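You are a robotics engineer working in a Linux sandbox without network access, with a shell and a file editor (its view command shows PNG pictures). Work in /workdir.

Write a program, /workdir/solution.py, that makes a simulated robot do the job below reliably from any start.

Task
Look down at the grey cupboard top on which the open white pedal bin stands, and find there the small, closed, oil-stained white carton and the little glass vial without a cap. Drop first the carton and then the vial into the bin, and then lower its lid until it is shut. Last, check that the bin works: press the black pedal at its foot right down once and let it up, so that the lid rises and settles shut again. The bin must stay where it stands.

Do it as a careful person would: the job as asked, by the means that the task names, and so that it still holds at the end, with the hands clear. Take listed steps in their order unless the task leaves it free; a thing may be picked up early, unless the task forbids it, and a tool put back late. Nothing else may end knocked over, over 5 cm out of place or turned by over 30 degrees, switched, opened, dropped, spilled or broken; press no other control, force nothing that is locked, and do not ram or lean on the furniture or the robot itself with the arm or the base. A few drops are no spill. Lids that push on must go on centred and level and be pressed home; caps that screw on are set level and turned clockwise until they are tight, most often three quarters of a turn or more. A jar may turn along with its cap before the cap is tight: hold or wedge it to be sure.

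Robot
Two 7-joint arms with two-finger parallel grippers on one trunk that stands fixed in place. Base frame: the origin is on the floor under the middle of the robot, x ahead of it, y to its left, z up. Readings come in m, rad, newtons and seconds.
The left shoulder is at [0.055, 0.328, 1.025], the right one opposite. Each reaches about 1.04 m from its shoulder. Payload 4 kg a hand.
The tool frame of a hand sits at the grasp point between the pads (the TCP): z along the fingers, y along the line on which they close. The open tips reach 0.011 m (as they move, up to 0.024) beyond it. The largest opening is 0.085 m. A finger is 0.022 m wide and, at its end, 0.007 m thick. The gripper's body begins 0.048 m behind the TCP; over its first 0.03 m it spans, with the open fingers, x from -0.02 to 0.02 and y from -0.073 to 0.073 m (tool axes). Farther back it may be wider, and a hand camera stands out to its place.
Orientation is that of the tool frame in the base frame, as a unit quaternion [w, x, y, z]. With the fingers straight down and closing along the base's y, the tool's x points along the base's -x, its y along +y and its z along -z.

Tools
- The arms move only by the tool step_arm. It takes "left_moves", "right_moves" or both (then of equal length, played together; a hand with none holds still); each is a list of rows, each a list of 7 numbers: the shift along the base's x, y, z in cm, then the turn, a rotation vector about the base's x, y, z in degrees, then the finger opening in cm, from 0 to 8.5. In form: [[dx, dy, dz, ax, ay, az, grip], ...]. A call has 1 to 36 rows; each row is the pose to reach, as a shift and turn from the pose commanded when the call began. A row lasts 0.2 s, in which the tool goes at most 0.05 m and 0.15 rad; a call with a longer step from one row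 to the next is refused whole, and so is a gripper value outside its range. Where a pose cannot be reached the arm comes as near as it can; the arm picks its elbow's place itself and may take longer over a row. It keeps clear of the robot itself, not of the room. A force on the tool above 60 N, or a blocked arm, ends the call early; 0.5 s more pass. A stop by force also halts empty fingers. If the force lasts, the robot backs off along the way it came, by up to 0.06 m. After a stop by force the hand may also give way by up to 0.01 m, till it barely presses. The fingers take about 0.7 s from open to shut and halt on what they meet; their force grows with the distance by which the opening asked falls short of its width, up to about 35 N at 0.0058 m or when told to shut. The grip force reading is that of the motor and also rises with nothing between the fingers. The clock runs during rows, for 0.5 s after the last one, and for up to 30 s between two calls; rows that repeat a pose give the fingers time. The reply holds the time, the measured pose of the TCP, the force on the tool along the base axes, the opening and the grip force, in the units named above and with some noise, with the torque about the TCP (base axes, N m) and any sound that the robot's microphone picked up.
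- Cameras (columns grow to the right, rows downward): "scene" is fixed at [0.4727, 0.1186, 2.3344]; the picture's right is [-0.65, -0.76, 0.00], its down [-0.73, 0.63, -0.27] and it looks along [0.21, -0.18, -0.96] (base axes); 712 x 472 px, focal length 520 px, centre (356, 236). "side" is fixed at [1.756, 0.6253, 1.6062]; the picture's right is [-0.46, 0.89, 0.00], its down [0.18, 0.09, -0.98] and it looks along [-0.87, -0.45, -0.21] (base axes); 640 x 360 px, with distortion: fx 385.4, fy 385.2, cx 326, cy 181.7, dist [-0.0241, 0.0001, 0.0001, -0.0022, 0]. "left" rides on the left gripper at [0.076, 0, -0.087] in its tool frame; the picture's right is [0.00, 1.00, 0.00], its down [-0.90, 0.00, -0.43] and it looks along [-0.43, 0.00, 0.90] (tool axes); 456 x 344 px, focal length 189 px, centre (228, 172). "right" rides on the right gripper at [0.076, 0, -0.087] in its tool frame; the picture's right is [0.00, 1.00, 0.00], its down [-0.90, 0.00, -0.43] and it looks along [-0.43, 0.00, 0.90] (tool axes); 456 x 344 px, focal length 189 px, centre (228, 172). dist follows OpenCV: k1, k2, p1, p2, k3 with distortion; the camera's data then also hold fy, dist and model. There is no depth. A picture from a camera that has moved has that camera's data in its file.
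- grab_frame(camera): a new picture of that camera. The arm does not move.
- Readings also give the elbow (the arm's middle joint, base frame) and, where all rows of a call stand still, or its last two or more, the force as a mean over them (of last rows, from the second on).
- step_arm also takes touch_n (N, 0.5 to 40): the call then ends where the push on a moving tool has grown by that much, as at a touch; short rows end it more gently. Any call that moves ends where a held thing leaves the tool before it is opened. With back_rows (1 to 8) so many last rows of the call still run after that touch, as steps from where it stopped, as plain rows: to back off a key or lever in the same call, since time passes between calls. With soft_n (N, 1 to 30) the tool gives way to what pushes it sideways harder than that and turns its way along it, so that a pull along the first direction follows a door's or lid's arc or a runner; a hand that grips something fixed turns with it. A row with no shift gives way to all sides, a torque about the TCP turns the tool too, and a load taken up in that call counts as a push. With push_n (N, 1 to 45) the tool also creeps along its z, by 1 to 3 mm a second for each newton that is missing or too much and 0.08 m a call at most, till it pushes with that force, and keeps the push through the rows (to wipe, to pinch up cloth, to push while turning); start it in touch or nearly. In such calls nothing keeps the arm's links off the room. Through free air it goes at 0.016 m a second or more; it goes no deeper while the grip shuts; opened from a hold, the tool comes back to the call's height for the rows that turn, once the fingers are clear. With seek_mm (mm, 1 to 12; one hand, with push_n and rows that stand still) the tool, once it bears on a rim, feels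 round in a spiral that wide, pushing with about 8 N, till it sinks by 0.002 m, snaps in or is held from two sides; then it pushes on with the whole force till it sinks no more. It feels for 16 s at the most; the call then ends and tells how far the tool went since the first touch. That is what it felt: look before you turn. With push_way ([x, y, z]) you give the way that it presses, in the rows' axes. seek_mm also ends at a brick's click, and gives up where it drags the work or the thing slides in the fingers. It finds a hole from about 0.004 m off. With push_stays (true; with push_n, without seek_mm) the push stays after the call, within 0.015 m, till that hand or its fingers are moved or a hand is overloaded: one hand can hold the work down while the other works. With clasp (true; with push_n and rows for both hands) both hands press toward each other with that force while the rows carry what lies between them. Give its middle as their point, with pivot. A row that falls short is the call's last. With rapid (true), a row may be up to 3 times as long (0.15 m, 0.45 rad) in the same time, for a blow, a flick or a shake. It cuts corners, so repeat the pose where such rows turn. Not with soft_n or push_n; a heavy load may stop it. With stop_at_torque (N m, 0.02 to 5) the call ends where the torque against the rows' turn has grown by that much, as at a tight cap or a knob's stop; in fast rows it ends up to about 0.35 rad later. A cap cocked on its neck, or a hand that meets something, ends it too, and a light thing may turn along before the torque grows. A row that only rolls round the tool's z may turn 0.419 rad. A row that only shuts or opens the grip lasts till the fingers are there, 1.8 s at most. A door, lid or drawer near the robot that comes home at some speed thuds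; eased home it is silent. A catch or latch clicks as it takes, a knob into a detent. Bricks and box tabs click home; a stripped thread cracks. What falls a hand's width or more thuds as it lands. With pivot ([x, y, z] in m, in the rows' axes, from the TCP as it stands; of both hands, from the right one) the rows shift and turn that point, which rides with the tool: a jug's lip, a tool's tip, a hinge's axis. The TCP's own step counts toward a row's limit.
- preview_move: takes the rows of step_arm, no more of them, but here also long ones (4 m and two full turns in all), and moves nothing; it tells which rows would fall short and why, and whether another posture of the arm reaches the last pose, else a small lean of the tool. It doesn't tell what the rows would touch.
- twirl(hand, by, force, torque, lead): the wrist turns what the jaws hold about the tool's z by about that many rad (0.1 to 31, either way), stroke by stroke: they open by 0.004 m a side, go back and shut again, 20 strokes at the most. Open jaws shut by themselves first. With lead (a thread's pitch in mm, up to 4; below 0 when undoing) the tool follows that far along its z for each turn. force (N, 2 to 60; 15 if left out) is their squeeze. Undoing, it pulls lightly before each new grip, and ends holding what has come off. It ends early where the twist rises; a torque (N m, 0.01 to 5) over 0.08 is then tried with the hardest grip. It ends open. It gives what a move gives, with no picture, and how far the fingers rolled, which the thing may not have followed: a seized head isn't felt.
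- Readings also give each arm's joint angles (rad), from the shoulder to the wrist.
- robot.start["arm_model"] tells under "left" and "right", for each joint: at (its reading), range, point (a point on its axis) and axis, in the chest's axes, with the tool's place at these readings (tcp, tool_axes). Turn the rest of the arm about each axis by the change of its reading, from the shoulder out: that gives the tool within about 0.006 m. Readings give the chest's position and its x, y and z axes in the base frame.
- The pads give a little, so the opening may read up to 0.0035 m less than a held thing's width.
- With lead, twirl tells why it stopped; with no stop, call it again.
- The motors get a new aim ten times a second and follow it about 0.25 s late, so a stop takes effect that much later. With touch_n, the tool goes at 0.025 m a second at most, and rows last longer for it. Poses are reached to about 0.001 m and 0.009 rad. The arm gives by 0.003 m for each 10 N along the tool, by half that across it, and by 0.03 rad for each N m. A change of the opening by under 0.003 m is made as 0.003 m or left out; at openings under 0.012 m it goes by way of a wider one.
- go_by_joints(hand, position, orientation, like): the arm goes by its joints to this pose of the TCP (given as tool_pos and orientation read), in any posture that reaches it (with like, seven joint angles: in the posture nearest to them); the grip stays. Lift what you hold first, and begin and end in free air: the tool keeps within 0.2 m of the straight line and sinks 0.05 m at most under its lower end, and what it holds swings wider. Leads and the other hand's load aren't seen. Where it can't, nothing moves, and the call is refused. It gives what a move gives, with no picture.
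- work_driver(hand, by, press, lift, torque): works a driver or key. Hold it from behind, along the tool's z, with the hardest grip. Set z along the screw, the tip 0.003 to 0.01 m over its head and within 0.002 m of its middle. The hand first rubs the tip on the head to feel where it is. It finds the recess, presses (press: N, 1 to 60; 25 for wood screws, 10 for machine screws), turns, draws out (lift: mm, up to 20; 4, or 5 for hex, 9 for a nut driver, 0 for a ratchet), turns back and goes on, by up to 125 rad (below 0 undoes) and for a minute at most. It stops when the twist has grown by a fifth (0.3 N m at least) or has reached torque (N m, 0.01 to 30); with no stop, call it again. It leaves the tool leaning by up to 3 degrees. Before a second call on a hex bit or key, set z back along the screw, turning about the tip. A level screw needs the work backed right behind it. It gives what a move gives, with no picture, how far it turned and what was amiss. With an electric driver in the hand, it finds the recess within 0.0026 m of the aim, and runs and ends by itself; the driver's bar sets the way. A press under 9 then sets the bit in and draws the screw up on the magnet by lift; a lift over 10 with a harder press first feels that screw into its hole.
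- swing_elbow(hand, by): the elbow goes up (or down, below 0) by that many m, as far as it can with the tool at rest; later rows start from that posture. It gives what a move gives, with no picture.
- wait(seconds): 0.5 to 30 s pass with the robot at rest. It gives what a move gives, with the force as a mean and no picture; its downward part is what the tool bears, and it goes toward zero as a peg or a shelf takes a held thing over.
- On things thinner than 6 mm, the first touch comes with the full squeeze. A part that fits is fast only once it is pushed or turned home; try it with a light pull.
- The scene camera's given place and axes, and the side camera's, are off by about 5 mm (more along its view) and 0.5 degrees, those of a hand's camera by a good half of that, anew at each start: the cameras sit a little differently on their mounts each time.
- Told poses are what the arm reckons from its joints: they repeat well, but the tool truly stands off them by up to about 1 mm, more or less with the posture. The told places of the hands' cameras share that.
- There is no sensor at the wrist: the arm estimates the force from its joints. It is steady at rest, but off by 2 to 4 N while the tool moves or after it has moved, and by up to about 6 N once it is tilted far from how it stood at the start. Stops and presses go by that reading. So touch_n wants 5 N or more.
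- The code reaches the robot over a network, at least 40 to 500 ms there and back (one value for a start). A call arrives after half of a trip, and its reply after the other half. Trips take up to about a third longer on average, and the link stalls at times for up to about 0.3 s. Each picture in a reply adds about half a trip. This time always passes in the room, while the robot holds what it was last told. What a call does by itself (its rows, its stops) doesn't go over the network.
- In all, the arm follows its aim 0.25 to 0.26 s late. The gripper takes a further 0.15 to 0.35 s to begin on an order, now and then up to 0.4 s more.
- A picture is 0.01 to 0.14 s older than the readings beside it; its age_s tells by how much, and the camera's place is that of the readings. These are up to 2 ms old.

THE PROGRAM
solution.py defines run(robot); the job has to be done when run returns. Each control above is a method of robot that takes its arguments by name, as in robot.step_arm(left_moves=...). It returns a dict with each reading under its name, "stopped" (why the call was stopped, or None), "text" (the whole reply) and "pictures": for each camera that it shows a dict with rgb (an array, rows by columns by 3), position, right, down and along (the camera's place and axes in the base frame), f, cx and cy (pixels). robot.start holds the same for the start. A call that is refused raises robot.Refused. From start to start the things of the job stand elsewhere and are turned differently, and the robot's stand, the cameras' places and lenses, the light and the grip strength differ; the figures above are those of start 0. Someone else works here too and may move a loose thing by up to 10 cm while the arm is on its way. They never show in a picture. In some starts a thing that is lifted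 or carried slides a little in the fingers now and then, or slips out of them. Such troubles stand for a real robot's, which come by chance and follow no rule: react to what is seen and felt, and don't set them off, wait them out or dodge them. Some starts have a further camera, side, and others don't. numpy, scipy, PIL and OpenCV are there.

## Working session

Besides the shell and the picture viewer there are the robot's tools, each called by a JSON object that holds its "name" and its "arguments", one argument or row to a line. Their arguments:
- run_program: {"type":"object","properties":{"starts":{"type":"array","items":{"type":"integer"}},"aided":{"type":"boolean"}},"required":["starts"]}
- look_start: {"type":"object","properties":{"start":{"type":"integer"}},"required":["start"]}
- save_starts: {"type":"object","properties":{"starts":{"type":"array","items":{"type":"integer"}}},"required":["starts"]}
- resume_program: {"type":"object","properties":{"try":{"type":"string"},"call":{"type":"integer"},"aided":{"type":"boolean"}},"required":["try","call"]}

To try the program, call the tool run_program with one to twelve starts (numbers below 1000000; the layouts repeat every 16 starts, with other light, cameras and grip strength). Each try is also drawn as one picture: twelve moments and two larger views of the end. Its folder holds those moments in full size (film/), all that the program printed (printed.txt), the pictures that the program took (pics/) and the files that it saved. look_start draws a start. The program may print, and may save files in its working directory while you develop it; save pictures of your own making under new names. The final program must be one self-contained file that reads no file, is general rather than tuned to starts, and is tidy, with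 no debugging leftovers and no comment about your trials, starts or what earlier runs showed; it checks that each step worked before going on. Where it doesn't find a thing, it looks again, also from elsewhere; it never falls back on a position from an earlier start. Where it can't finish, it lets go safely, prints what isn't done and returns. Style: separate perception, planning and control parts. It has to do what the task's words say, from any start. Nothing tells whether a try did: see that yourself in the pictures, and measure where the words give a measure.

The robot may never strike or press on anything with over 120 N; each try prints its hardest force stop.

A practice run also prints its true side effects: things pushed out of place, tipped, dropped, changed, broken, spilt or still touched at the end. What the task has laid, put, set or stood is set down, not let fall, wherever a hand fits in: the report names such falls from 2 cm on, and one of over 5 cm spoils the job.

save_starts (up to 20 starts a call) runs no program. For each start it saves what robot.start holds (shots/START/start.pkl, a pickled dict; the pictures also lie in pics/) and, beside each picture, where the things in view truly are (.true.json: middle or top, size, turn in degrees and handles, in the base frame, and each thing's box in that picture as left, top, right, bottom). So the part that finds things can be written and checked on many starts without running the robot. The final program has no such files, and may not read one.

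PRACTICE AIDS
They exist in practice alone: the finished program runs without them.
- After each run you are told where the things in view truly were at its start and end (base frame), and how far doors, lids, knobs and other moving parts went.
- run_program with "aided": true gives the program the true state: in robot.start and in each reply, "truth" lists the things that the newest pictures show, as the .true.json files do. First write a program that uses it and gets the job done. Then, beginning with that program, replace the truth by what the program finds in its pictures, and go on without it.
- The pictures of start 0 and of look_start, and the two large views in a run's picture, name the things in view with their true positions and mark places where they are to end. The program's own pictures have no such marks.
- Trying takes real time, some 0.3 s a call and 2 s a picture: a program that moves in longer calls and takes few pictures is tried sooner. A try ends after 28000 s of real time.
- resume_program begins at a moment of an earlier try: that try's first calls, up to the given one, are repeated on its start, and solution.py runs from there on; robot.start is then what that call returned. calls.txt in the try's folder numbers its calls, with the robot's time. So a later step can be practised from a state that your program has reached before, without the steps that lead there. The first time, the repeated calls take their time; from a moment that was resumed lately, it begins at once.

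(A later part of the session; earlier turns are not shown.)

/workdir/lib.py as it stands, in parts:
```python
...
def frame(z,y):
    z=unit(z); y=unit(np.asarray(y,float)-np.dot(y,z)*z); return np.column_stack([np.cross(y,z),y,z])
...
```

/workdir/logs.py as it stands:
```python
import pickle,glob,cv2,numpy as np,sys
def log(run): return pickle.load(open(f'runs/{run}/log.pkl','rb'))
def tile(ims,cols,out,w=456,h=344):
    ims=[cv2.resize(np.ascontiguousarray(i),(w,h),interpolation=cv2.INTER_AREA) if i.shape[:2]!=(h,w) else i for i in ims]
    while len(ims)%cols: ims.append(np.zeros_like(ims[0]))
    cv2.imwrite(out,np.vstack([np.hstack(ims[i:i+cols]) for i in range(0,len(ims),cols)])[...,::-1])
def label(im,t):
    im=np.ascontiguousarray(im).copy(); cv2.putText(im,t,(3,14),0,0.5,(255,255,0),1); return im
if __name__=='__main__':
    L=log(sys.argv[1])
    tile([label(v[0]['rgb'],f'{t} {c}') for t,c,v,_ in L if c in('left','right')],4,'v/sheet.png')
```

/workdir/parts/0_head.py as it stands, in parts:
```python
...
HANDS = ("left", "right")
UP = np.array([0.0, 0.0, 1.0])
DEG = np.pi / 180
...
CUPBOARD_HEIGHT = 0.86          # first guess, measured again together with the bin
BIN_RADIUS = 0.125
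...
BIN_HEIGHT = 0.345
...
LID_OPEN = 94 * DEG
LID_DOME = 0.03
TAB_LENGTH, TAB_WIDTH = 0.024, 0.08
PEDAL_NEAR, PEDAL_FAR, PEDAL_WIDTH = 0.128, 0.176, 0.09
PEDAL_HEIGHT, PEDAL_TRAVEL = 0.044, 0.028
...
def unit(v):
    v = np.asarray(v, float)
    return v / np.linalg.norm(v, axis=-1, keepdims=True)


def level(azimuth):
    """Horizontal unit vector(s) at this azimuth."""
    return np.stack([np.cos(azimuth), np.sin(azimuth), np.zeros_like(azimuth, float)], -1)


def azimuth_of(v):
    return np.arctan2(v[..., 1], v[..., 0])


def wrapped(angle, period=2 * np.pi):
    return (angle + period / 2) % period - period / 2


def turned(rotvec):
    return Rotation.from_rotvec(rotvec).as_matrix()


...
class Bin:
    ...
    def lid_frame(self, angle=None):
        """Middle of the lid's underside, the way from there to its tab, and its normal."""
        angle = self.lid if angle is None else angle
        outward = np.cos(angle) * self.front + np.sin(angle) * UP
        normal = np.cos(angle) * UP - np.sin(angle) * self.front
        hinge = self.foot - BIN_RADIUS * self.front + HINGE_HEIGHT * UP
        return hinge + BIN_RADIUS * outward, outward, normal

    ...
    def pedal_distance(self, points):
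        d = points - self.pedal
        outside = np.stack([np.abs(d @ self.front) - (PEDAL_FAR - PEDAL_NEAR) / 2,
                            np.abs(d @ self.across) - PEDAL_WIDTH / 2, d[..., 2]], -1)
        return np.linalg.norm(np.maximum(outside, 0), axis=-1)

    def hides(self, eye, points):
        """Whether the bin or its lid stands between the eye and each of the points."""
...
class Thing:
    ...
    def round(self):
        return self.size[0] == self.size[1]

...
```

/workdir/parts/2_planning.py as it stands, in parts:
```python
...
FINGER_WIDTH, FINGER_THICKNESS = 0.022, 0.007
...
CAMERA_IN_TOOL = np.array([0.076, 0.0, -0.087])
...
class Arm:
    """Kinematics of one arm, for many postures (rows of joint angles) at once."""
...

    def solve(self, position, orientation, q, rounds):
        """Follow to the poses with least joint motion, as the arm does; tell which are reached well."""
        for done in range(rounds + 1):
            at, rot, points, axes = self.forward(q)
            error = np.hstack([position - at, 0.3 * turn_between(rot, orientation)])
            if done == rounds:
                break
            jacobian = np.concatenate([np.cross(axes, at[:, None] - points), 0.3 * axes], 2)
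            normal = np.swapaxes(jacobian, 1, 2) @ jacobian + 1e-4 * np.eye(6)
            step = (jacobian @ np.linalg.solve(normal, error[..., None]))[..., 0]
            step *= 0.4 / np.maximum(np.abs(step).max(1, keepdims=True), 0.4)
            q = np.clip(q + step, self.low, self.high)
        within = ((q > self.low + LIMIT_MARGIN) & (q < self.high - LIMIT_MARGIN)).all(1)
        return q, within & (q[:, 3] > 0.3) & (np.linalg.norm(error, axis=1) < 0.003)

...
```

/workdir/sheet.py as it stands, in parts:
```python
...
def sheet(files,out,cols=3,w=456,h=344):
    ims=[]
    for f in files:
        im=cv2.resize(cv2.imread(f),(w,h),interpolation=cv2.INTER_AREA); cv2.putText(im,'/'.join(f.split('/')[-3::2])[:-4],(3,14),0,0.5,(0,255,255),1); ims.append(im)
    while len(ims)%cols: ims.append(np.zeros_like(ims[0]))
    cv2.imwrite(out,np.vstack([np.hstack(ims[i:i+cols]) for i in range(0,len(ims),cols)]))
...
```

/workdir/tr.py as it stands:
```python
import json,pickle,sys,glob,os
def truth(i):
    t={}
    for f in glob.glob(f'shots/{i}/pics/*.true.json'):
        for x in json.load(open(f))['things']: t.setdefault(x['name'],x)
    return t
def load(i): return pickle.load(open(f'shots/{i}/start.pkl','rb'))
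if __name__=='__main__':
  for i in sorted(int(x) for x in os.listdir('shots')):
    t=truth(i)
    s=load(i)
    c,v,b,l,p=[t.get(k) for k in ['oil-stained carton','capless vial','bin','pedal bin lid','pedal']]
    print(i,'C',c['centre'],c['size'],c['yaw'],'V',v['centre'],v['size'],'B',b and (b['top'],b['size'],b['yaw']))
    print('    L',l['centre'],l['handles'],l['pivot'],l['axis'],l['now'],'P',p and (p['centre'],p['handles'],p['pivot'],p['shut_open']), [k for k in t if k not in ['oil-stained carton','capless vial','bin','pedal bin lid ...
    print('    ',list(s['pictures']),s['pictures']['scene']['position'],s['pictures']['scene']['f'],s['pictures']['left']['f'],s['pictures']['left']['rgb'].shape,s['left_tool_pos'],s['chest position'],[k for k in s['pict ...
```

View /workdir/v/z.png

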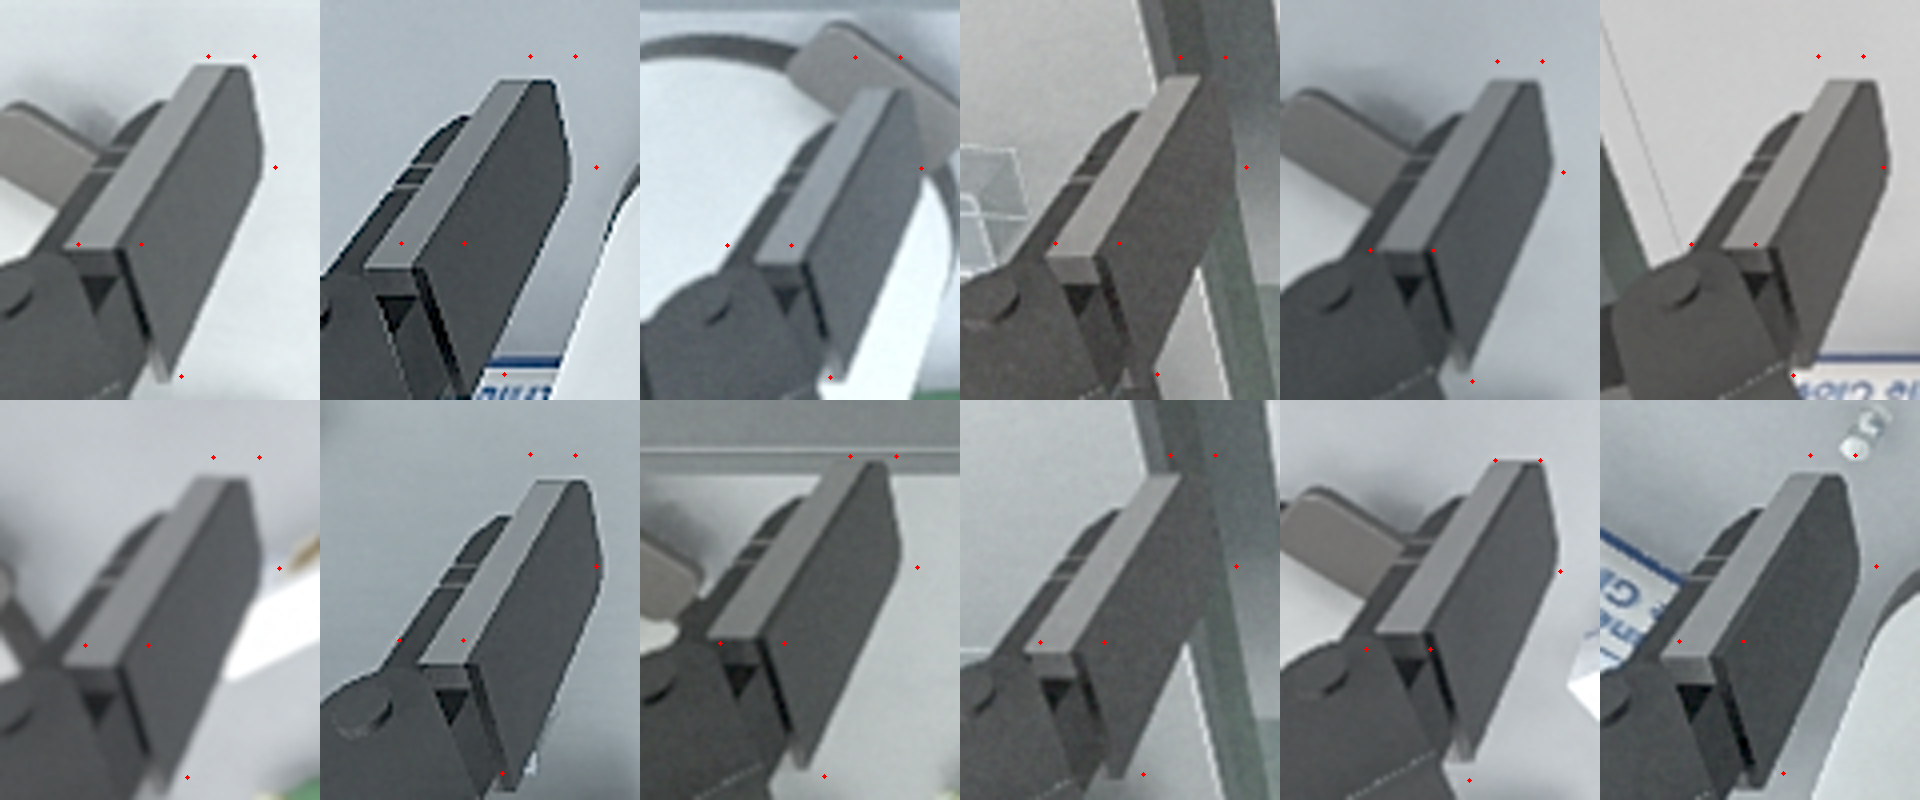

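```bash
cd /workdir && cat > parts/1a.py <<'EOF'

# ---------------------------------------------------------------- perception

# What the open gripper covers of its own camera's picture: one half, in focal lengths from the centre.
GRIPPER_IN_PICTURE = np.array([(0, 0.66), (0.23, 0.66), (0.42, 0.74), (0.44, 0.62), (0.35, 0.40), (0.35, 0.13),
                               (0.57, 0.13), (0.69, 0.35), (0.86, 0.44), (1.0, 0.41), (1.6, 0.75), (1.6, 1.5),
                               (0, 1.5)])


@dataclass(frozen=True)
class View:
    """A picture with its camera."""
    colour: np.ndarray      # logarithms of red, green and blue
    grey: np.ndarray        # their mean
    free: np.ndarray        # 1 where the robot does not cover the picture
    eye: np.ndarray
    axes: np.ndarray        # rows: right, down, along
    lens: np.ndarray        # fx, fy, cx, cy

    def project(self, points):
        """Pixels of the points, far outside the picture for those behind the camera."""
        local = (points - self.eye) @ self.axes.T
        return self.lens[2:] + self.lens[:2] * local[..., :2] / np.maximum(local[..., 2:], 1e-3)

    def sample(self, image, points, how=cv2.INTER_LINEAR):
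        """Values of an image at the points (in rows and columns), 0 outside it."""
        return cv2.remap(image, self.project(points).astype(np.float32), None, how)

    def shows(self, points):
        return self.sample(self.free, points, cv2.INTER_NEAREST) > 0

    def pixel_size(self, point):
        return np.linalg.norm(point - self.eye) / self.lens[0]


def make_view(picture, arms, on_hand, offset=np.zeros(3)):
    """arms holds balls (centres and radii) that may cover the picture; offset corrects the camera's place."""
    rgb = np.ascontiguousarray(picture["rgb"], np.uint8)
    fx, fy, cx, cy = lens = np.array([picture["f"], picture.get("fy", picture["f"]), picture["cx"], picture["cy"]])
    free = np.zeros(rgb.shape[:2], np.uint8)
    free[3:-3, 3:-3] = 1
    if picture.get("dist") is not None:
        matrix = np.array([[fx, 0, cx], [0, fy, cy], [0, 0, 1]])
        rgb, free = (cv2.undistort(image, matrix, np.array(picture["dist"], float)) for image in (rgb, free))
    colour = np.log(cv2.GaussianBlur(rgb.astype(np.float32), (0, 0), 0.6) + 25)
    view = View(colour, colour.mean(2), free, np.array(picture["position"]) + offset,
                np.array([picture["right"], picture["down"], picture["along"]]), lens)
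    for centres, radii in arms:
        depths = (centres - view.eye) @ view.axes[2]
        for centre, radius, depth, pixel in zip(centres, radii, depths, view.project(centres)):
            if depth > 2 * radius:
                size = fx * (radius + 0.008) * np.linalg.norm(centre - view.eye) / depth ** 2
                cv2.circle(free, np.rint(pixel).astype(int).tolist(), int(size), 0, -1)
    if on_hand:
        for side in (1, -1):
            cv2.fillPoly(free, [np.rint(lens[2:] + lens[:2] * GRIPPER_IN_PICTURE * (side, 1)).astype(np.int32)], 0)
    return view


# An outline is an array of edge points in a thing's own frame (x along its yaw). Each holds three vectors: its
# place, the way across the edge toward the lighter side, and the way in which the edge faces.

def edge(points, lighter, facing=UP):
    return np.stack(np.broadcast_arrays(points, unit(lighter), facing), 1)


def straight_edge(start, end, count, lighter, facing=UP):
    return edge(np.linspace(start, end, count + 2)[1:-1], lighter, facing)


def circle(count, gap=0.0):
    """Level unit vectors all round, but for a gap on both sides of x."""
    return level(np.linspace(gap, 2 * np.pi - gap, count, endpoint=gap > 0))


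def placed(vectors, poses):
    """Vectors (..., 3) of a thing's frame, turned by the yaw of each of the poses (x, y, z, yaw)."""
    return np.moveaxis(np.tensordot(vectors, turned(poses[:, 3:] * UP), (-1, -1)), -2, 0)


def contrasts(view, outline, poses, reach):
    """For each pose and edge point, the step in lightness across the edge, and whether the view shows it."""
    points, ways, facing = np.moveaxis(placed(outline, poses), 2, 0)
    points = points + poses[:, None, :3]
    ways = ways * max(reach, view.pixel_size(poses[0, :3] + outline[:, 0].mean(0) * UP))
    shown = view.shows(points + ways) & view.shows(points - ways) & (((view.eye - points) * facing).sum(-1) >= 0)
    return (view.sample(view.grey, points + ways) - view.sample(view.grey, points - ways)) * shown, shown


def support(views, outline, poses, reach, faint, signed=True):
    """How well the views bear out an outline at each pose, up to 1; a contrast of faint counts half."""
    steps, shown = (np.hstack(part) for part in zip(*(contrasts(view, outline, poses, reach) for view in views)))
    strength = (steps if signed else np.abs(steps)) / (np.abs(steps) + faint)
    return strength.sum(1) / np.maximum(shown.sum(1), 0.3 * len(outline))


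def fitted(views, outline, pose, freedom, reaches, faint, signed=True):
    """Climb to the best supported pose, from coarse to fine; freedom scales the steps in x, y, z and yaw."""
    moves = np.array(list(product(*[(0, -step, step) if step else (0,) for step in freedom])))
    for reach in reaches:
        for _ in range(6):
            scores = support(views, outline, pose + 0.6 * reach * moves, reach, faint, signed)
            pose = pose + 0.6 * reach * moves[scores.argmax()]
            if scores.argmax() == 0:
                break
    return pose, scores.max()


def finger_outline():
    """The edges of the open pads as their own camera sees them, in the tool frame."""
    half, inner, tip, root = FINGER_WIDTH / 2, PAD[0], PAD[1], PAD[2]
    outer = inner + FINGER_THICKNESS
    one = np.vstack([straight_edge((half, inner, tip), (half, outer, tip), 5, (1, 0, 1), 0),
                     straight_edge((half, inner, tip), (-half, inner, tip), 8, (0, -1, 1), 0),
                     straight_edge((-half, inner, tip), (-half, inner, root), 10, (-1, -1, 0), 0),
                     straight_edge((half, outer, tip), (half, outer, tip - 0.012), 5, (1, 1, 0), 0)])
    return np.vstack([one, one * (1, -1, 1)])


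def camera_offset(sights):
    """How far a hand camera sits off its told place, in the tool frame, from (view, tool pose) pairs."""
    views = [replace(view, eye=(view.eye - at) @ rot, axes=view.axes @ rot, free=np.ones_like(view.free))
             for view, (at, rot) in sights]
    pose, score = fitted(views, finger_outline(), np.zeros(4), (1, 1, 1, 0), (0.004, 0.002, 0.001, 0.0004), 0.3)
    return -pose[:3], score


def lid_outline(angle):
    middle, outward, normal = Bin(np.zeros(3), 0.0).lid_frame(angle)
    ring, near, far, side = circle(30, 25 * DEG), BIN_RADIUS, BIN_RADIUS + TAB_LENGTH, TAB_WIDTH / 2
    flat = np.vstack([edge(BIN_RADIUS * ring, -ring, 0),
                      straight_edge((near, -side, 0), (near, side, 0), 5, (-1, 0, 0), 0),
                      straight_edge((far, -side, 0), (far, side, 0), 5, (1, 0, 0), 0),
                      straight_edge((near, side, 0), (far, side, 0), 3, (0, 1, 0), 0),
                      straight_edge((near, -side, 0), (far, -side, 0), 3, (0, -1, 0), 0)])
    outline = flat @ np.array([outward, (0, 1, 0), normal])
    outline[:, 0] += middle
    return outline


def body_outline(is_open):
    """The black bands at the bin's foot and rim, and the edge of its black inside."""
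    ring = circle(48)
    parts = [edge((BIN_RADIUS - 0.002) * ring + G[0] * UP, UP - ring, ring),
             edge((BIN_RADIUS - 0.002) * ring + (BIN_HEIGHT - G[1]) * UP, ring - UP, ring)]
    return np.vstack(parts + [edge(G[2] * ring + BIN_HEIGHT * UP, ring)] * is_open)


def pedal_outline():
    side, height, facing = PEDAL_WIDTH / 2, PEDAL_HEIGHT - 0.003, (1, 0, 0.1)
    return np.vstack([
        straight_edge((PEDAL_NEAR, -side, PEDAL_HEIGHT), (PEDAL_NEAR, side, PEDAL_HEIGHT), 6, (-1, 0, 1), facing),
        straight_edge((PEDAL_FAR, -side, height), (PEDAL_FAR, side, height), 8, (1, 0, 0), facing),
        straight_edge((PEDAL_NEAR + 0.015, side, height), (PEDAL_FAR, side, height), 6, (0, 1, 0), facing),
        straight_edge((PEDAL_NEAR + 0.015, -side, height), (PEDAL_FAR, -side, height), 6, (0, -1, 0), facing)])


def bin_outline(lid):
    return np.vstack([body_outline(lid > 0), pedal_outline(), lid_outline(lid)])


def fit_bin(views, guess, reaches=(0.016, 0.008, 0.004, 0.002, 0.001)):
    pose, score = fitted(views, bin_outline(guess.lid), np.append(guess.foot, guess.heading),
                         (1, 1, 1, 6), reaches, 0.3)
    return replace(guess, foot=pose[:3], heading=pose[3]), score


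def find_bin(views):
    """The open bin, sought wherever the arms reach."""
    places = np.array(list(product(np.arange(0.3, 1.05, 0.02), np.arange(-0.8, 0.8, 0.02), [CUPBOARD_HEIGHT], [0])))
    scores = support(views, body_outline(True), places, 0.02, 0.6)
    found = []
    for _ in range(3):
        place = places[scores.argmax()]
        scores[np.linalg.norm(places - place, axis=1) < 0.08] = -1
        poses = place + np.outer(np.arange(0, 360, 5) * DEG, (0, 0, 0, 1))
        heading = poses[support(views, bin_outline(LID_OPEN), poses, 0.015, 0.3).argmax(), 3]
        found.append(fit_bin(views, Bin(place[:3], heading), (0.016, 0.008, 0.005)))
    return max(found, key=lambda entry: entry[1])

PAD=[0.0425,0.011,-0.024]
G=[0.022,0.007,0.1175]
EOF
cat > dev.py <<'EOF'
import time,sys
for f in ('parts/0_head.py','parts/1a.py','parts/2_planning.py'): exec(compile(open(f).read(),f,'exec'))
import os
if os.path.exists('parts/1b.py'): exec(compile(open('parts/1b.py').read(),'parts/1b.py','exec'))
from tr import load,truth
from logs import log,tile,label
np.set_printoptions(precision=3,suppress=True,linewidth=200)
RUNS=['005_start0','005_start11']+[f'006_start{i}' for i in range(1,7)]
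def tb(T):
    l=T['pedal bin lid']; a=np.array(l['axis']); h=azimuth_of(a)+np.pi/2
    return Bin(np.array(l['pivot'])+0.1245*level(h)-0.349*UP,h)
def tool(s,h):
    w,x,y,z=s[h+'_orientation']; return np.array(s[h+'_tool_pos']),Rotation.from_quat([x,y,z,w]).as_matrix()
def start_views(s):
    balls={}
    for h in HANDS:
        a=Arm(s['arm_model'][h],np.array(s['chest position'])); c,r=a.balls(np.array(s[h+'_joint angles'])[None],0.085); balls[h]=(c[0],r)
    return {c:make_view(p,[balls[h] for h in HANDS if h!=c],c in HANDS) for c,p in s['pictures'].items()}
def rgb(v): return np.clip(np.exp(v.colour)-25,0,255).astype(np.uint8)
def draw(v,outline,pose,scale=1,im=None):
    if im is None:
        im=rgb(v).copy(); im[v.free==0]=im[v.free==0]*0.6+np.array([0,0,80])
        im=cv2.resize(im,None,fx=scale,fy=scale,interpolation=cv2.INTER_CUBIC)
    st,sh=contrasts(v,outline,pose[None],0.002)
    P=placed(outline,pose[None])[0,:,0]+pose[:3]
    for u,s,k in zip(v.project(P),st[0],sh[0]):
        if k: cv2.circle(im,(int((u[0]+.5)*scale),int((u[1]+.5)*scale)),1,(0,255,0) if s>0.05 else (255,0,0),-1)
    return im
EOF
cat > t4.py <<'EOF'
exec(open('dev.py').read())
out=[]
for i in range(20):
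    s=load(i); V=start_views(s)
    for h in HANDS:
        at,rot=tool(s,h)
        o,sc=camera_offset([(V[h],(at,rot))]); out.append(o)
        print(i,h,(o*1000).round(1),round(sc,2),((V[h].eye-at)@rot*1000).round(1))
print(np.mean(out,0)*1000,np.median(out,0)*1000,np.std(out,0)*1000)
EOF
python3 t4.py
```

```text
0 left [-2.2 -0.2  4.2] 0.5 [ 75.9   0.4 -87. ]
0 right [-1.6  4.   8.9] 0.45 [ 77.   -0.2 -87.4]
1 left [ 4.4  0.7 -1.4] 0.24 [ 76.7  -0.4 -87.1]
1 right [-0.2  2.2  4.4] 0.59 [ 76.3   0.6 -87.3]
2 left [ 3.4  0.1 -1.9] 0.4 [ 76.3  -0.4 -87. ]
2 right [-6.8  0.4  6.4] 0.56 [ 77.4   0.5 -87.3]
3 left [-0.6  2.2 -2.2] 0.5 [ 76.5   0.5 -86.9]
3 right [0.1 0.8 2.6] 0.39 [ 76.6  -0.8 -87.5]
4 left [ 3.6  2.4 -1.4] 0.57 [ 76.9  -0.4 -87. ]
4 right [ 0.8 -1.   0.6] 0.53 [ 75.7   0.6 -87.8]
5 left [0.4 1.6 1.3] 0.45 [ 76.4   0.4 -87.4]
5 right [ 3.8 -0.2 -2.9] 0.44 [ 76.4  -0.7 -87.1]
6 left [-1.1  0.6  5.6] 0.51 [ 76.1  -0.1 -87.1]
6 right [-0.8  0.4  0.1] 0.48 [ 76.8   0.4 -87.4]
7 left [-2.3 -1.6  2. ] 0.46 [ 76.9  -0.1 -87.2]
7 right [ 2.4 -1.8  2.2] 0.6 [ 75.8   0.8 -87.4]
8 left [-1.7  1.4  1.8] 0.42 [ 75.7   0.2 -87.1]
8 right [-0.2  0.2  0.2] 0.4 [ 77.   -0.1 -87.6]
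9 left [0.8 0.4 4.4] 0.44 [ 76.5  -0.6 -86.9]
9 right [1.9 3.2 1.3] 0.38 [ 76.1   0.5 -87.2]
10 left [-1.  -0.2  0.2] 0.58 [ 76.6  -0.3 -87. ]
10 right [ 1.  -0.4  2.3] 0.55 [ 76.    0.4 -87.2]
11 left [ 5.8 -1.8 -4.4] 0.29 [ 76.6  -0.2 -87.2]
11 right [0.  1.2 3.5] 0.47 [ 75.9   0.5 -87.2]
12 left [ 0.8  0.4 -3.8] 0.45 [ 76.1  -0.3 -86.9]
12 right [-0.6 -0.  -0.8] 0.59 [ 76.6   0.5 -87.4]
13 left [-2.4  1.   2.8] 0.45 [ 76.7   0.3 -87.2]
13 right [ 2.2 -1.4  0.6] 0.51 [ 75.8  -0.1 -87.3]
14 left [-4.1  2.2  3.5] 0.42 [ 76.9  -0.1 -87.1]
14 right [ 5.4 -3.4 -3.4] 0.44 [ 75.4   0.4 -87.5]
15 left [ 0.6 -3.6  1. ] 0.52 [ 76.2   0.5 -87. ]
15 right [-2.  -0.   2.4] 0.54 [ 76.6  -0.4 -87.2]
16 left [-2.   0.8  8.4] 0.44 [ 76.    0.4 -87.1]
16 right [-0.4  1.8  0.6] 0.36 [ 76.4  -0.5 -87.6]
17 left [-3.2 -1.6  3.1] 0.35 [ 76.3   0.3 -87. ]
17 right [-0.2 -2.   2.3] 0.53 [ 76.1  -0.6 -87.5]
18 left [-2.5  1.4  2.5] 0.45 [ 76.8   0.1 -87. ]
18 right [-0.6  1.2  4. ] 0.56 [ 75.7  -0.1 -87.6]
19 left [ 2.2  1.8 -2.8] 0.48 [ 76.8   0.2 -87. ]
19 right [-2.6 -1.4  4.9] 0.38 [ 75.6  -0.3 -87.4]
[0.009 0.291 1.578] [-0.24  0.36  1.92] [2.569 1.639 3.093]
```

```bash
cd /workdir && cat >> dev.py <<'EOF'
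CAM_AXES=np.array([[0,1,0],[-0.9026,0,-0.4305],[-0.4305,0,0.9026]])
def tool_of(v):
    rot=v.axes.T@CAM_AXES; return v.eye-rot@CAMERA_IN_TOOL,rot
def log_views(run,calib=True,tags=('start','bin')):
    L=log(run); offs={}
    for h in HANDS:
        vs=[make_view(*v) for t,c,v,T in L if c==h and (tags is None or t in tags)]
        offs[h]=camera_offset([(v,tool_of(v)) for v in vs]) if calib else (np.zeros(3),0)
    out=[]
    for t,c,v,T in L:
        w=make_view(*v)
        if c in HANDS: w=replace(w,eye=w.eye+tool_of(w)[1]@offs[c][0])
        out.append((t,c,w,T))
    return out,offs
def berr(b,B): return np.append((b.foot-B.foot)*1000,wrapped(b.heading-B.heading)/DEG).round(1)
EOF
cat > t5.py <<'EOF'
exec(open('dev.py').read())
for i in range(20):
    s=load(i); V=start_views(s); B=tb(truth(i)); t=time.time()
    b,sc=find_bin(list(V.values())); t=time.time()-t
    V.pop('side'); b2,sc2=find_bin(list(V.values()))
    print(i,berr(b,B),round(sc,2),berr(b2,B),round(sc2,2),round(t,1))
ims=[]
for r in RUNS:
    res=[]
    for calib in (False,True):
        L,offs=log_views(r,calib); B=tb(L[0][3])
        vs=[v for t,c,v,T in L if t=='bin']
        b,sc=fit_bin(vs,replace(B,foot=B.foot+[0.008,-0.008,0.005],heading=B.heading+0.05))
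        res+= [berr(b,B),round(sc,2)]
    _,o2=log_views(r,True,None)
    print(r,*res,*[(offs[h][0]*1000).round(1) for h in HANDS],*[(o2[h][0]*1000).round(1) for h in HANDS])
    ims+=[draw(v,bin_outline(LID_OPEN),np.append(b.foot,b.heading)) for v in vs]
tile(ims,4,'v/sheet.png')
EOF
python3 t5.py
```

```text
0 [ 6.2 -1.8  4.8  0. ] 0.42 [ 11.   -7.8 -16.8   0. ] 0.56 2.1
1 [ 3.  -0.   9.6  1.7] 0.46 [  1.2   0.4   7.8 164. ] 0.53 1.7
2 [0.2 9.6 6.6 1. ] 0.34 [ 12.8 -21.8  -0.    2.3] 0.49 1.9
3 [-6.6 -7.   6.6  1. ] 0.36 [-12.6  -7.   12.6   0. ] 0.43 2.6
4 [-10.4 -16.4  25.8  -8.3] 0.28 [ -26.8  -29.2    5.4 -118.3] 0.37 1.6
5 [ 0.1  3.7 -3.   2.1] 0.44 [ 0.1 -2.9  6.   1.1] 0.54 1.4
6 [ 9.6 -5.8 -4.8  0. ] 0.47 [ 9.6 -4.   1.8  0. ] 0.51 1.5
7 [   1.2  -12.2    7.8 -118.2] 0.41 [ -0.6 -15.2   6.6 -28.7] 0.41 1.4
8 [-0.2  3.4 -0.  -2.1] 0.39 [10.2  2.2  4.8  0.2] 0.38 2.0
9 [ 1.8 -0.  -0.   0. ] 0.47 [ 7.4  3.  -9.6  0. ] 0.54 1.5
10 [2.6 5.4 4.8 0.6] 0.5 [ 4.4  2.4 -0.6  0. ] 0.55 1.6
11 [ 1.8  5.5 11.4  0. ] 0.45 [ 4.4 -3.3 -4.8  0. ] 0.6 1.3
12 [ 4.8  2.   6.  -0.6] 0.36 [-3.   9.4 -1.8  0. ] 0.45 2.2
13 [-24.4  -7.8   3.6   0. ] 0.33 [-15.4 -13.4  -7.2   0. ] 0.57 1.3
14 [   4.8    8.2   18.  -137.3] 0.25 [15.2 25.2 -9.6  0. ] 0.39 1.3
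15 [-0.4 -8.6  3.  -3.3] 0.33 [  2.6 -11.2   4.8  -1.7] 0.38 1.3
16 [ -1.6 -13.4   6.6   5.4] 0.43 [ 3.2 -9.6 -4.8  1. ] 0.52 1.7
17 [ -6.6   4.8   1.8 170.6] 0.48 [ -6.6   4.8   1.8 168.6] 0.53 1.3
18 [-2.8 -3.  -3.   2.3] 0.42 [ 0.2 -0.   1.8  1.7] 0.42 1.3
19 [ 0.   7.4 16.2 -1. ] 0.43 [10.4 19.  -4.8  0.7] 0.46 1.4
005_start0 [-0.4 -0.2 -1.  -0.8] 0.39 [ 1.4  0.4 -2.2 -0. ] 0.52 [-2.2  0.4  4.2] [-0.2  3.6  8.4] [-2.2  0.4  4.2] [-0.1  3.6  8.2]
005_start11 [ 1.4 -1.4 -1.6 -0. ] 0.46 [ 2.6 -1.4 -2.8  1. ] 0.52 [0.7 0.4 0.6] [0.  1.8 3.2] [0.7 0.4 0.6] [-0.2  1.8  3.4]
006_start1 [ 0.8 -3.2  1.4 -0. ] 0.54 [ 2.6 -2.  -0.4  0.4] 0.55 [ 0.1 -1.4  1.3] [0.2 2.8 4.6] [ 0.7 -1.4  1.8] [-0.2  2.8  4.2]
006_start2 [ 9.2 -5.6  0.2  0.4] 0.36 [ 1.4 -1.4  0.8 -0. ] 0.43 [ 4.4 -0.  -1.4] [-5.4  0.8  6.1] [ 5.  -0.  -2.3] [-5.6  1.   6.1]
006_start3 [ 0.8 -0.8  0.2  1.2] 0.4 [ 2.6 -0.8 -2.2 -1.1] 0.53 [-0.2  2.4 -2.2] [ 1.  -0.2  2.5] [-0.   2.6 -2.4] [ 0.8 -0.2  2.8]
006_start4 [ 5.  -6.8 -1.  -0.2] 0.35 [ 0.8 -0.8 -0.4 -0.4] 0.44 [ 4.6  1.8 -1.6] [ 0.6 -0.4 -0. ] [ 4.8  1.8 -2. ] [ 0.6 -0.4 -0. ]
006_start5 [ 7.4  0.4 -1.   0.4] 0.35 [ 1.4 -1.4 -2.2 -0. ] 0.54 [0.6 2.2 0.8] [ 4.9 -0.6 -2.8] [0.6 2.2 1.1] [ 5.2 -0.6 -2.8]
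006_start6 [ 0.2 -1.4 -1.   0.2] 0.44 [ 1.4 -1.4 -2.2 -0.2] 0.43 [-0.8  0.4  5.3] [-0.   0.8  0.2] [-1.1  0.4  5.3] [-0.2  1.   0.2]
```

View /workdir/v/sheet.png

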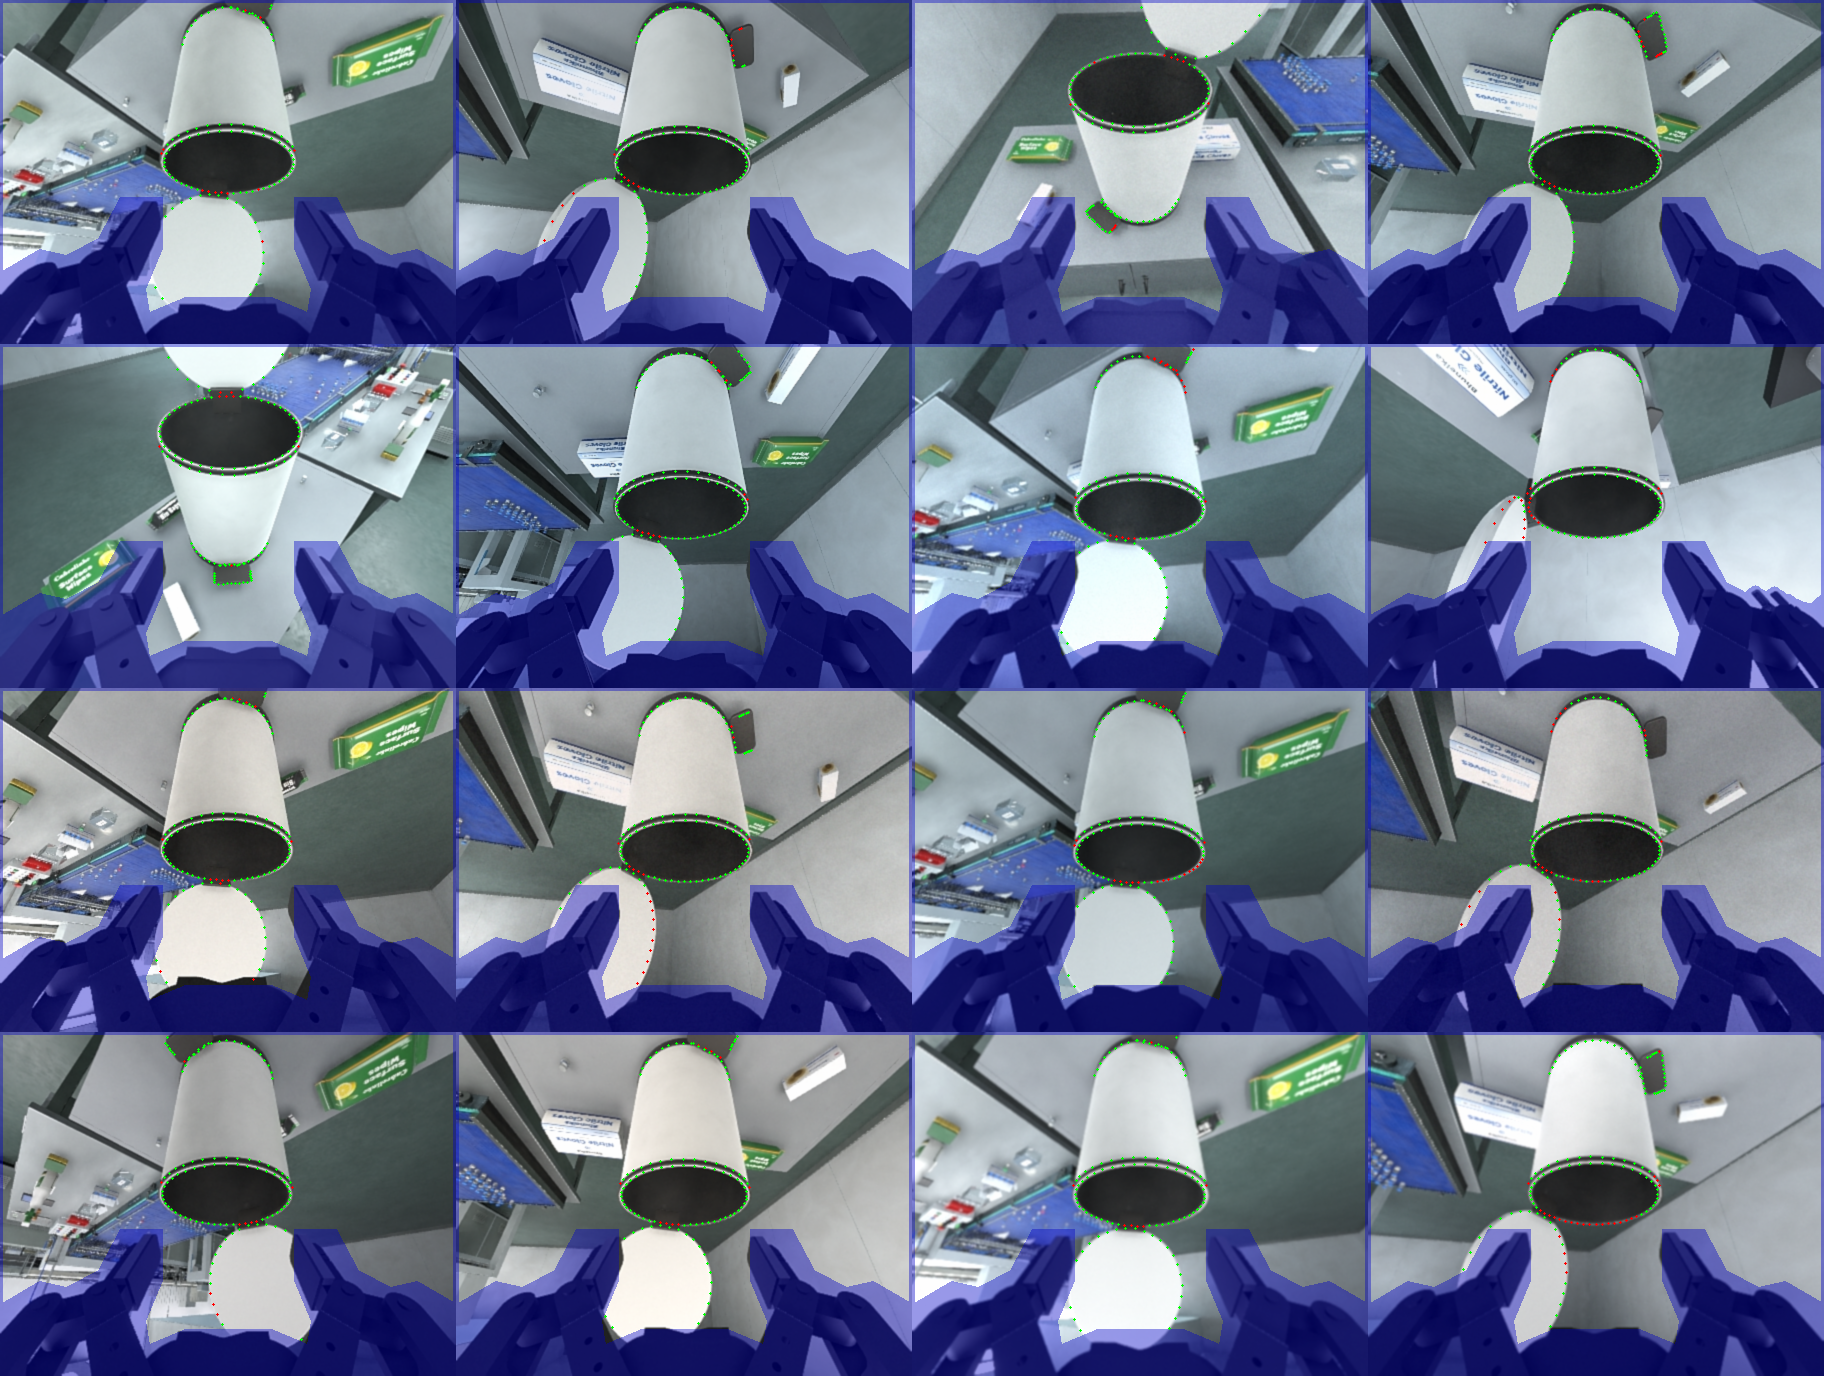

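```bash
cd /workdir && python3 - <<'EOF'
s=open('parts/1a.py').read()
s=s.replace("""[(0, 0.66), (0.23, 0.66), (0.42, 0.74), (0.44, 0.62), (0.35, 0.40), (0.35, 0.13),
                               (0.57, 0.13), (0.69, 0.35), (0.86, 0.44), (1.0, 0.41), (1.6, 0.75), (1.6, 1.5),
                               (0, 1.5)]""","""[(0, 0.61), (0.24, 0.61), (0.41, 0.70), (0.41, 0.62), (0.32, 0.40), (0.32, 0.11),
                               (0.58, 0.11), (0.70, 0.33), (0.86, 0.41), (1.0, 0.38), (1.6, 0.72), (1.6, 1.5),
                               (0, 1.5)]""")
s=s.replace("""    flat = np.vstack([edge(BIN_RADIUS * ring, -ring, 0),
""","""    flat = np.vstack([edge(BIN_RADIUS * ring, -ring, 0),
                      edge(BIN_RADIUS / 2 * circle(10), UP, 0),
                      edge(BIN_RADIUS / 2 * circle(10) + 0.8 * LID_DOME * UP, -UP, 0),
""")
s=s.replace("PAD=[0.0425,0.011,-0.024]","PAD=[0.0425,0.0095,-0.024]")
open('parts/1a.py','w').write(s)
EOF
cat > parts/1b.py <<'EOF'

CELL = 0.003


def disc(radius):
    size = 2 * round(radius / CELL) + 1
    return cv2.getStructuringElement(cv2.MORPH_ELLIPSE, (size, size))


def distance_to(cells):
    return cv2.distanceTransform(np.uint8(~cells), cv2.DIST_L2, 5) * CELL


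def tint(colour):
    return colour - colour.mean(-1, keepdims=True)


@dataclass(frozen=True)
class Reading:
    """What one view tells of each cell of the cupboard top."""
    view: View
    seen: np.ndarray
    bare: np.ndarray
    covered: np.ndarray     # by something well larger than the vial
    colour: np.ndarray      # of the bare top


class TopMap:
    """The cupboard top as a grid of cells round the bin: how far it goes, and where it is clear."""

    def __init__(self, bin_, views):
        steps = np.arange(-0.78, 0.78, CELL)
        self.cells = bin_.foot + np.stack([*np.meshgrid(steps, steps, indexing="ij"), np.zeros((len(steps),) * 2)], -1)
        radial = np.linalg.norm(self.cells - bin_.foot, axis=-1)
        self.by_bin = (radial < BIN_RADIUS + 0.02) | (bin_.pedal_distance(self.cells + PEDAL_HEIGHT * UP) < 0.03)
        self.bin, self.clear = bin_, (radial < BIN_RADIUS + 0.05) & ~self.by_bin
        self.beyond = np.zeros_like(radial)
        seen_bare = sum(self.read(view).bare for view in views) > 0
        pieces = ndimage.label(seen_bare | self.by_bin)[0]
        self.clear = pieces == pieces.flat[radial.argmin()]
        corners = cv2.boxPoints(cv2.minAreaRect(np.argwhere(self.clear)[:, ::-1].astype(np.float32)))
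        within = cv2.fillConvexPoly(np.zeros_like(radial, np.uint8), np.rint(corners).astype(np.int32), 1) > 0
        self.beyond = distance_to(within) - distance_to(~within)
        self.corners = self.cells[0, 0] + CELL * np.column_stack([corners[:, ::-1], np.zeros(4)])

    def at(self, grid, points):
        index = np.clip(np.rint((points - self.cells[0, 0])[..., :2] / CELL).astype(int), 0, len(grid) - 1)
        return grid[index[..., 0], index[..., 1]]

    def read(self, view):
        """The bare top is the smooth stretch of the picture that reaches the cells known to be clear."""
        smooth = cv2.GaussianBlur(view.colour, (0, 0), 1.1)
        slope = np.sqrt(sum(np.square(part) for part in np.gradient(smooth, axis=(0, 1))).mean(2))
        flat = np.uint8((slope < 0.012) & (view.free > 0))
        patches = cv2.connectedComponents(cv2.morphologyEx(flat, cv2.MORPH_OPEN, np.ones((3, 3))), connectivity=4)[1]
        patches = view.sample(patches.astype(np.float32), self.cells, cv2.INTER_NEAREST).astype(int)
        colours = view.sample(smooth, self.cells)
        rays = view.eye - self.cells
        seen = view.shows(self.cells) & (rays[..., 2] > 0.5 * np.hypot(rays[..., 0], rays[..., 1])) & (self.beyond < 0.05)
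        seen[seen] = ~self.bin.hides(view.eye, self.cells[seen])
        patches[~seen] = 0
        seeds = self.clear & ~self.by_bin & (patches > 0)
        if seeds.sum() < 100:
            return Reading(view, *np.zeros((3, *seen.shape), bool), np.zeros(3))
        colour = np.median(colours[seeds], 0)
        alike = (np.abs(tint(colours - colour)).max(-1) < 0.07) & (np.abs((colours - colour).mean(-1)) < 0.5)
        areas = np.bincount(patches.ravel()) * CELL ** 2
        seeded = np.bincount(patches[seeds & alike & (np.abs((colours - colour).mean(-1)) < 0.15)], minlength=len(areas)) > 30
        bare = (seeded & (areas > 0.008))[patches] & alike
        covered = cv2.morphologyEx(np.uint8(seen & ~bare & (self.beyond < -0.005)), cv2.MORPH_OPEN, disc(0.015)) > 0
        return Reading(view, seen, bare, covered, colour)
EOF
cat > t6.py <<'EOF'
exec(open('dev.py').read())
def show(top,rd):
    im=np.clip(np.exp(rd.view.sample(rd.view.colour,top.cells))-25,0,255)
    im[~rd.seen]*=0.4
    im[rd.bare]=im[rd.bare]*0.7+np.array([0,70,0]); im[rd.covered]=im[rd.covered]*0.7+np.array([70,0,0])
    im[np.abs(top.beyond)<0.004]=(255,255,0)
    return im.astype(np.uint8)[130:390,40:480]
ims=[]
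for r in RUNS[int(sys.argv[1]):int(sys.argv[2])]:
    L,offs=log_views(r); B=tb(L[0][3])
    vs=[v for t,c,v,T in L if t in('bin','parked') or (t=='start' and c in HANDS)]
    t0=time.time(); top=TopMap(B,vs); print(r,time.time()-t0,np.linalg.norm(top.corners-np.roll(top.corners,1,0),axis=1)[:2])
    ims.append(np.dstack([np.uint8(top.clear)*255]*3)[130:390,40:480])
    ims+=[label(show(top,top.read(v)),t+c) for t,c,v,T in L if (t in('bin','parked') and c!='side') or (t=='start' and c in HANDS) or t.startswith(('inspect','hover','near'))][:11]
tile(ims,6,'v/sheet.png',330,195)
EOF
python3 t6.py 0 4
```

```text
005_start0 1.2557601928710938 [0.546 0.924]
005_start11 0.6951677799224854 [0.927 0.539]
006_start1 0.7998909950256348 [0.537 0.945]
006_start2 0.9124808311462402 [0.97  0.947]
```

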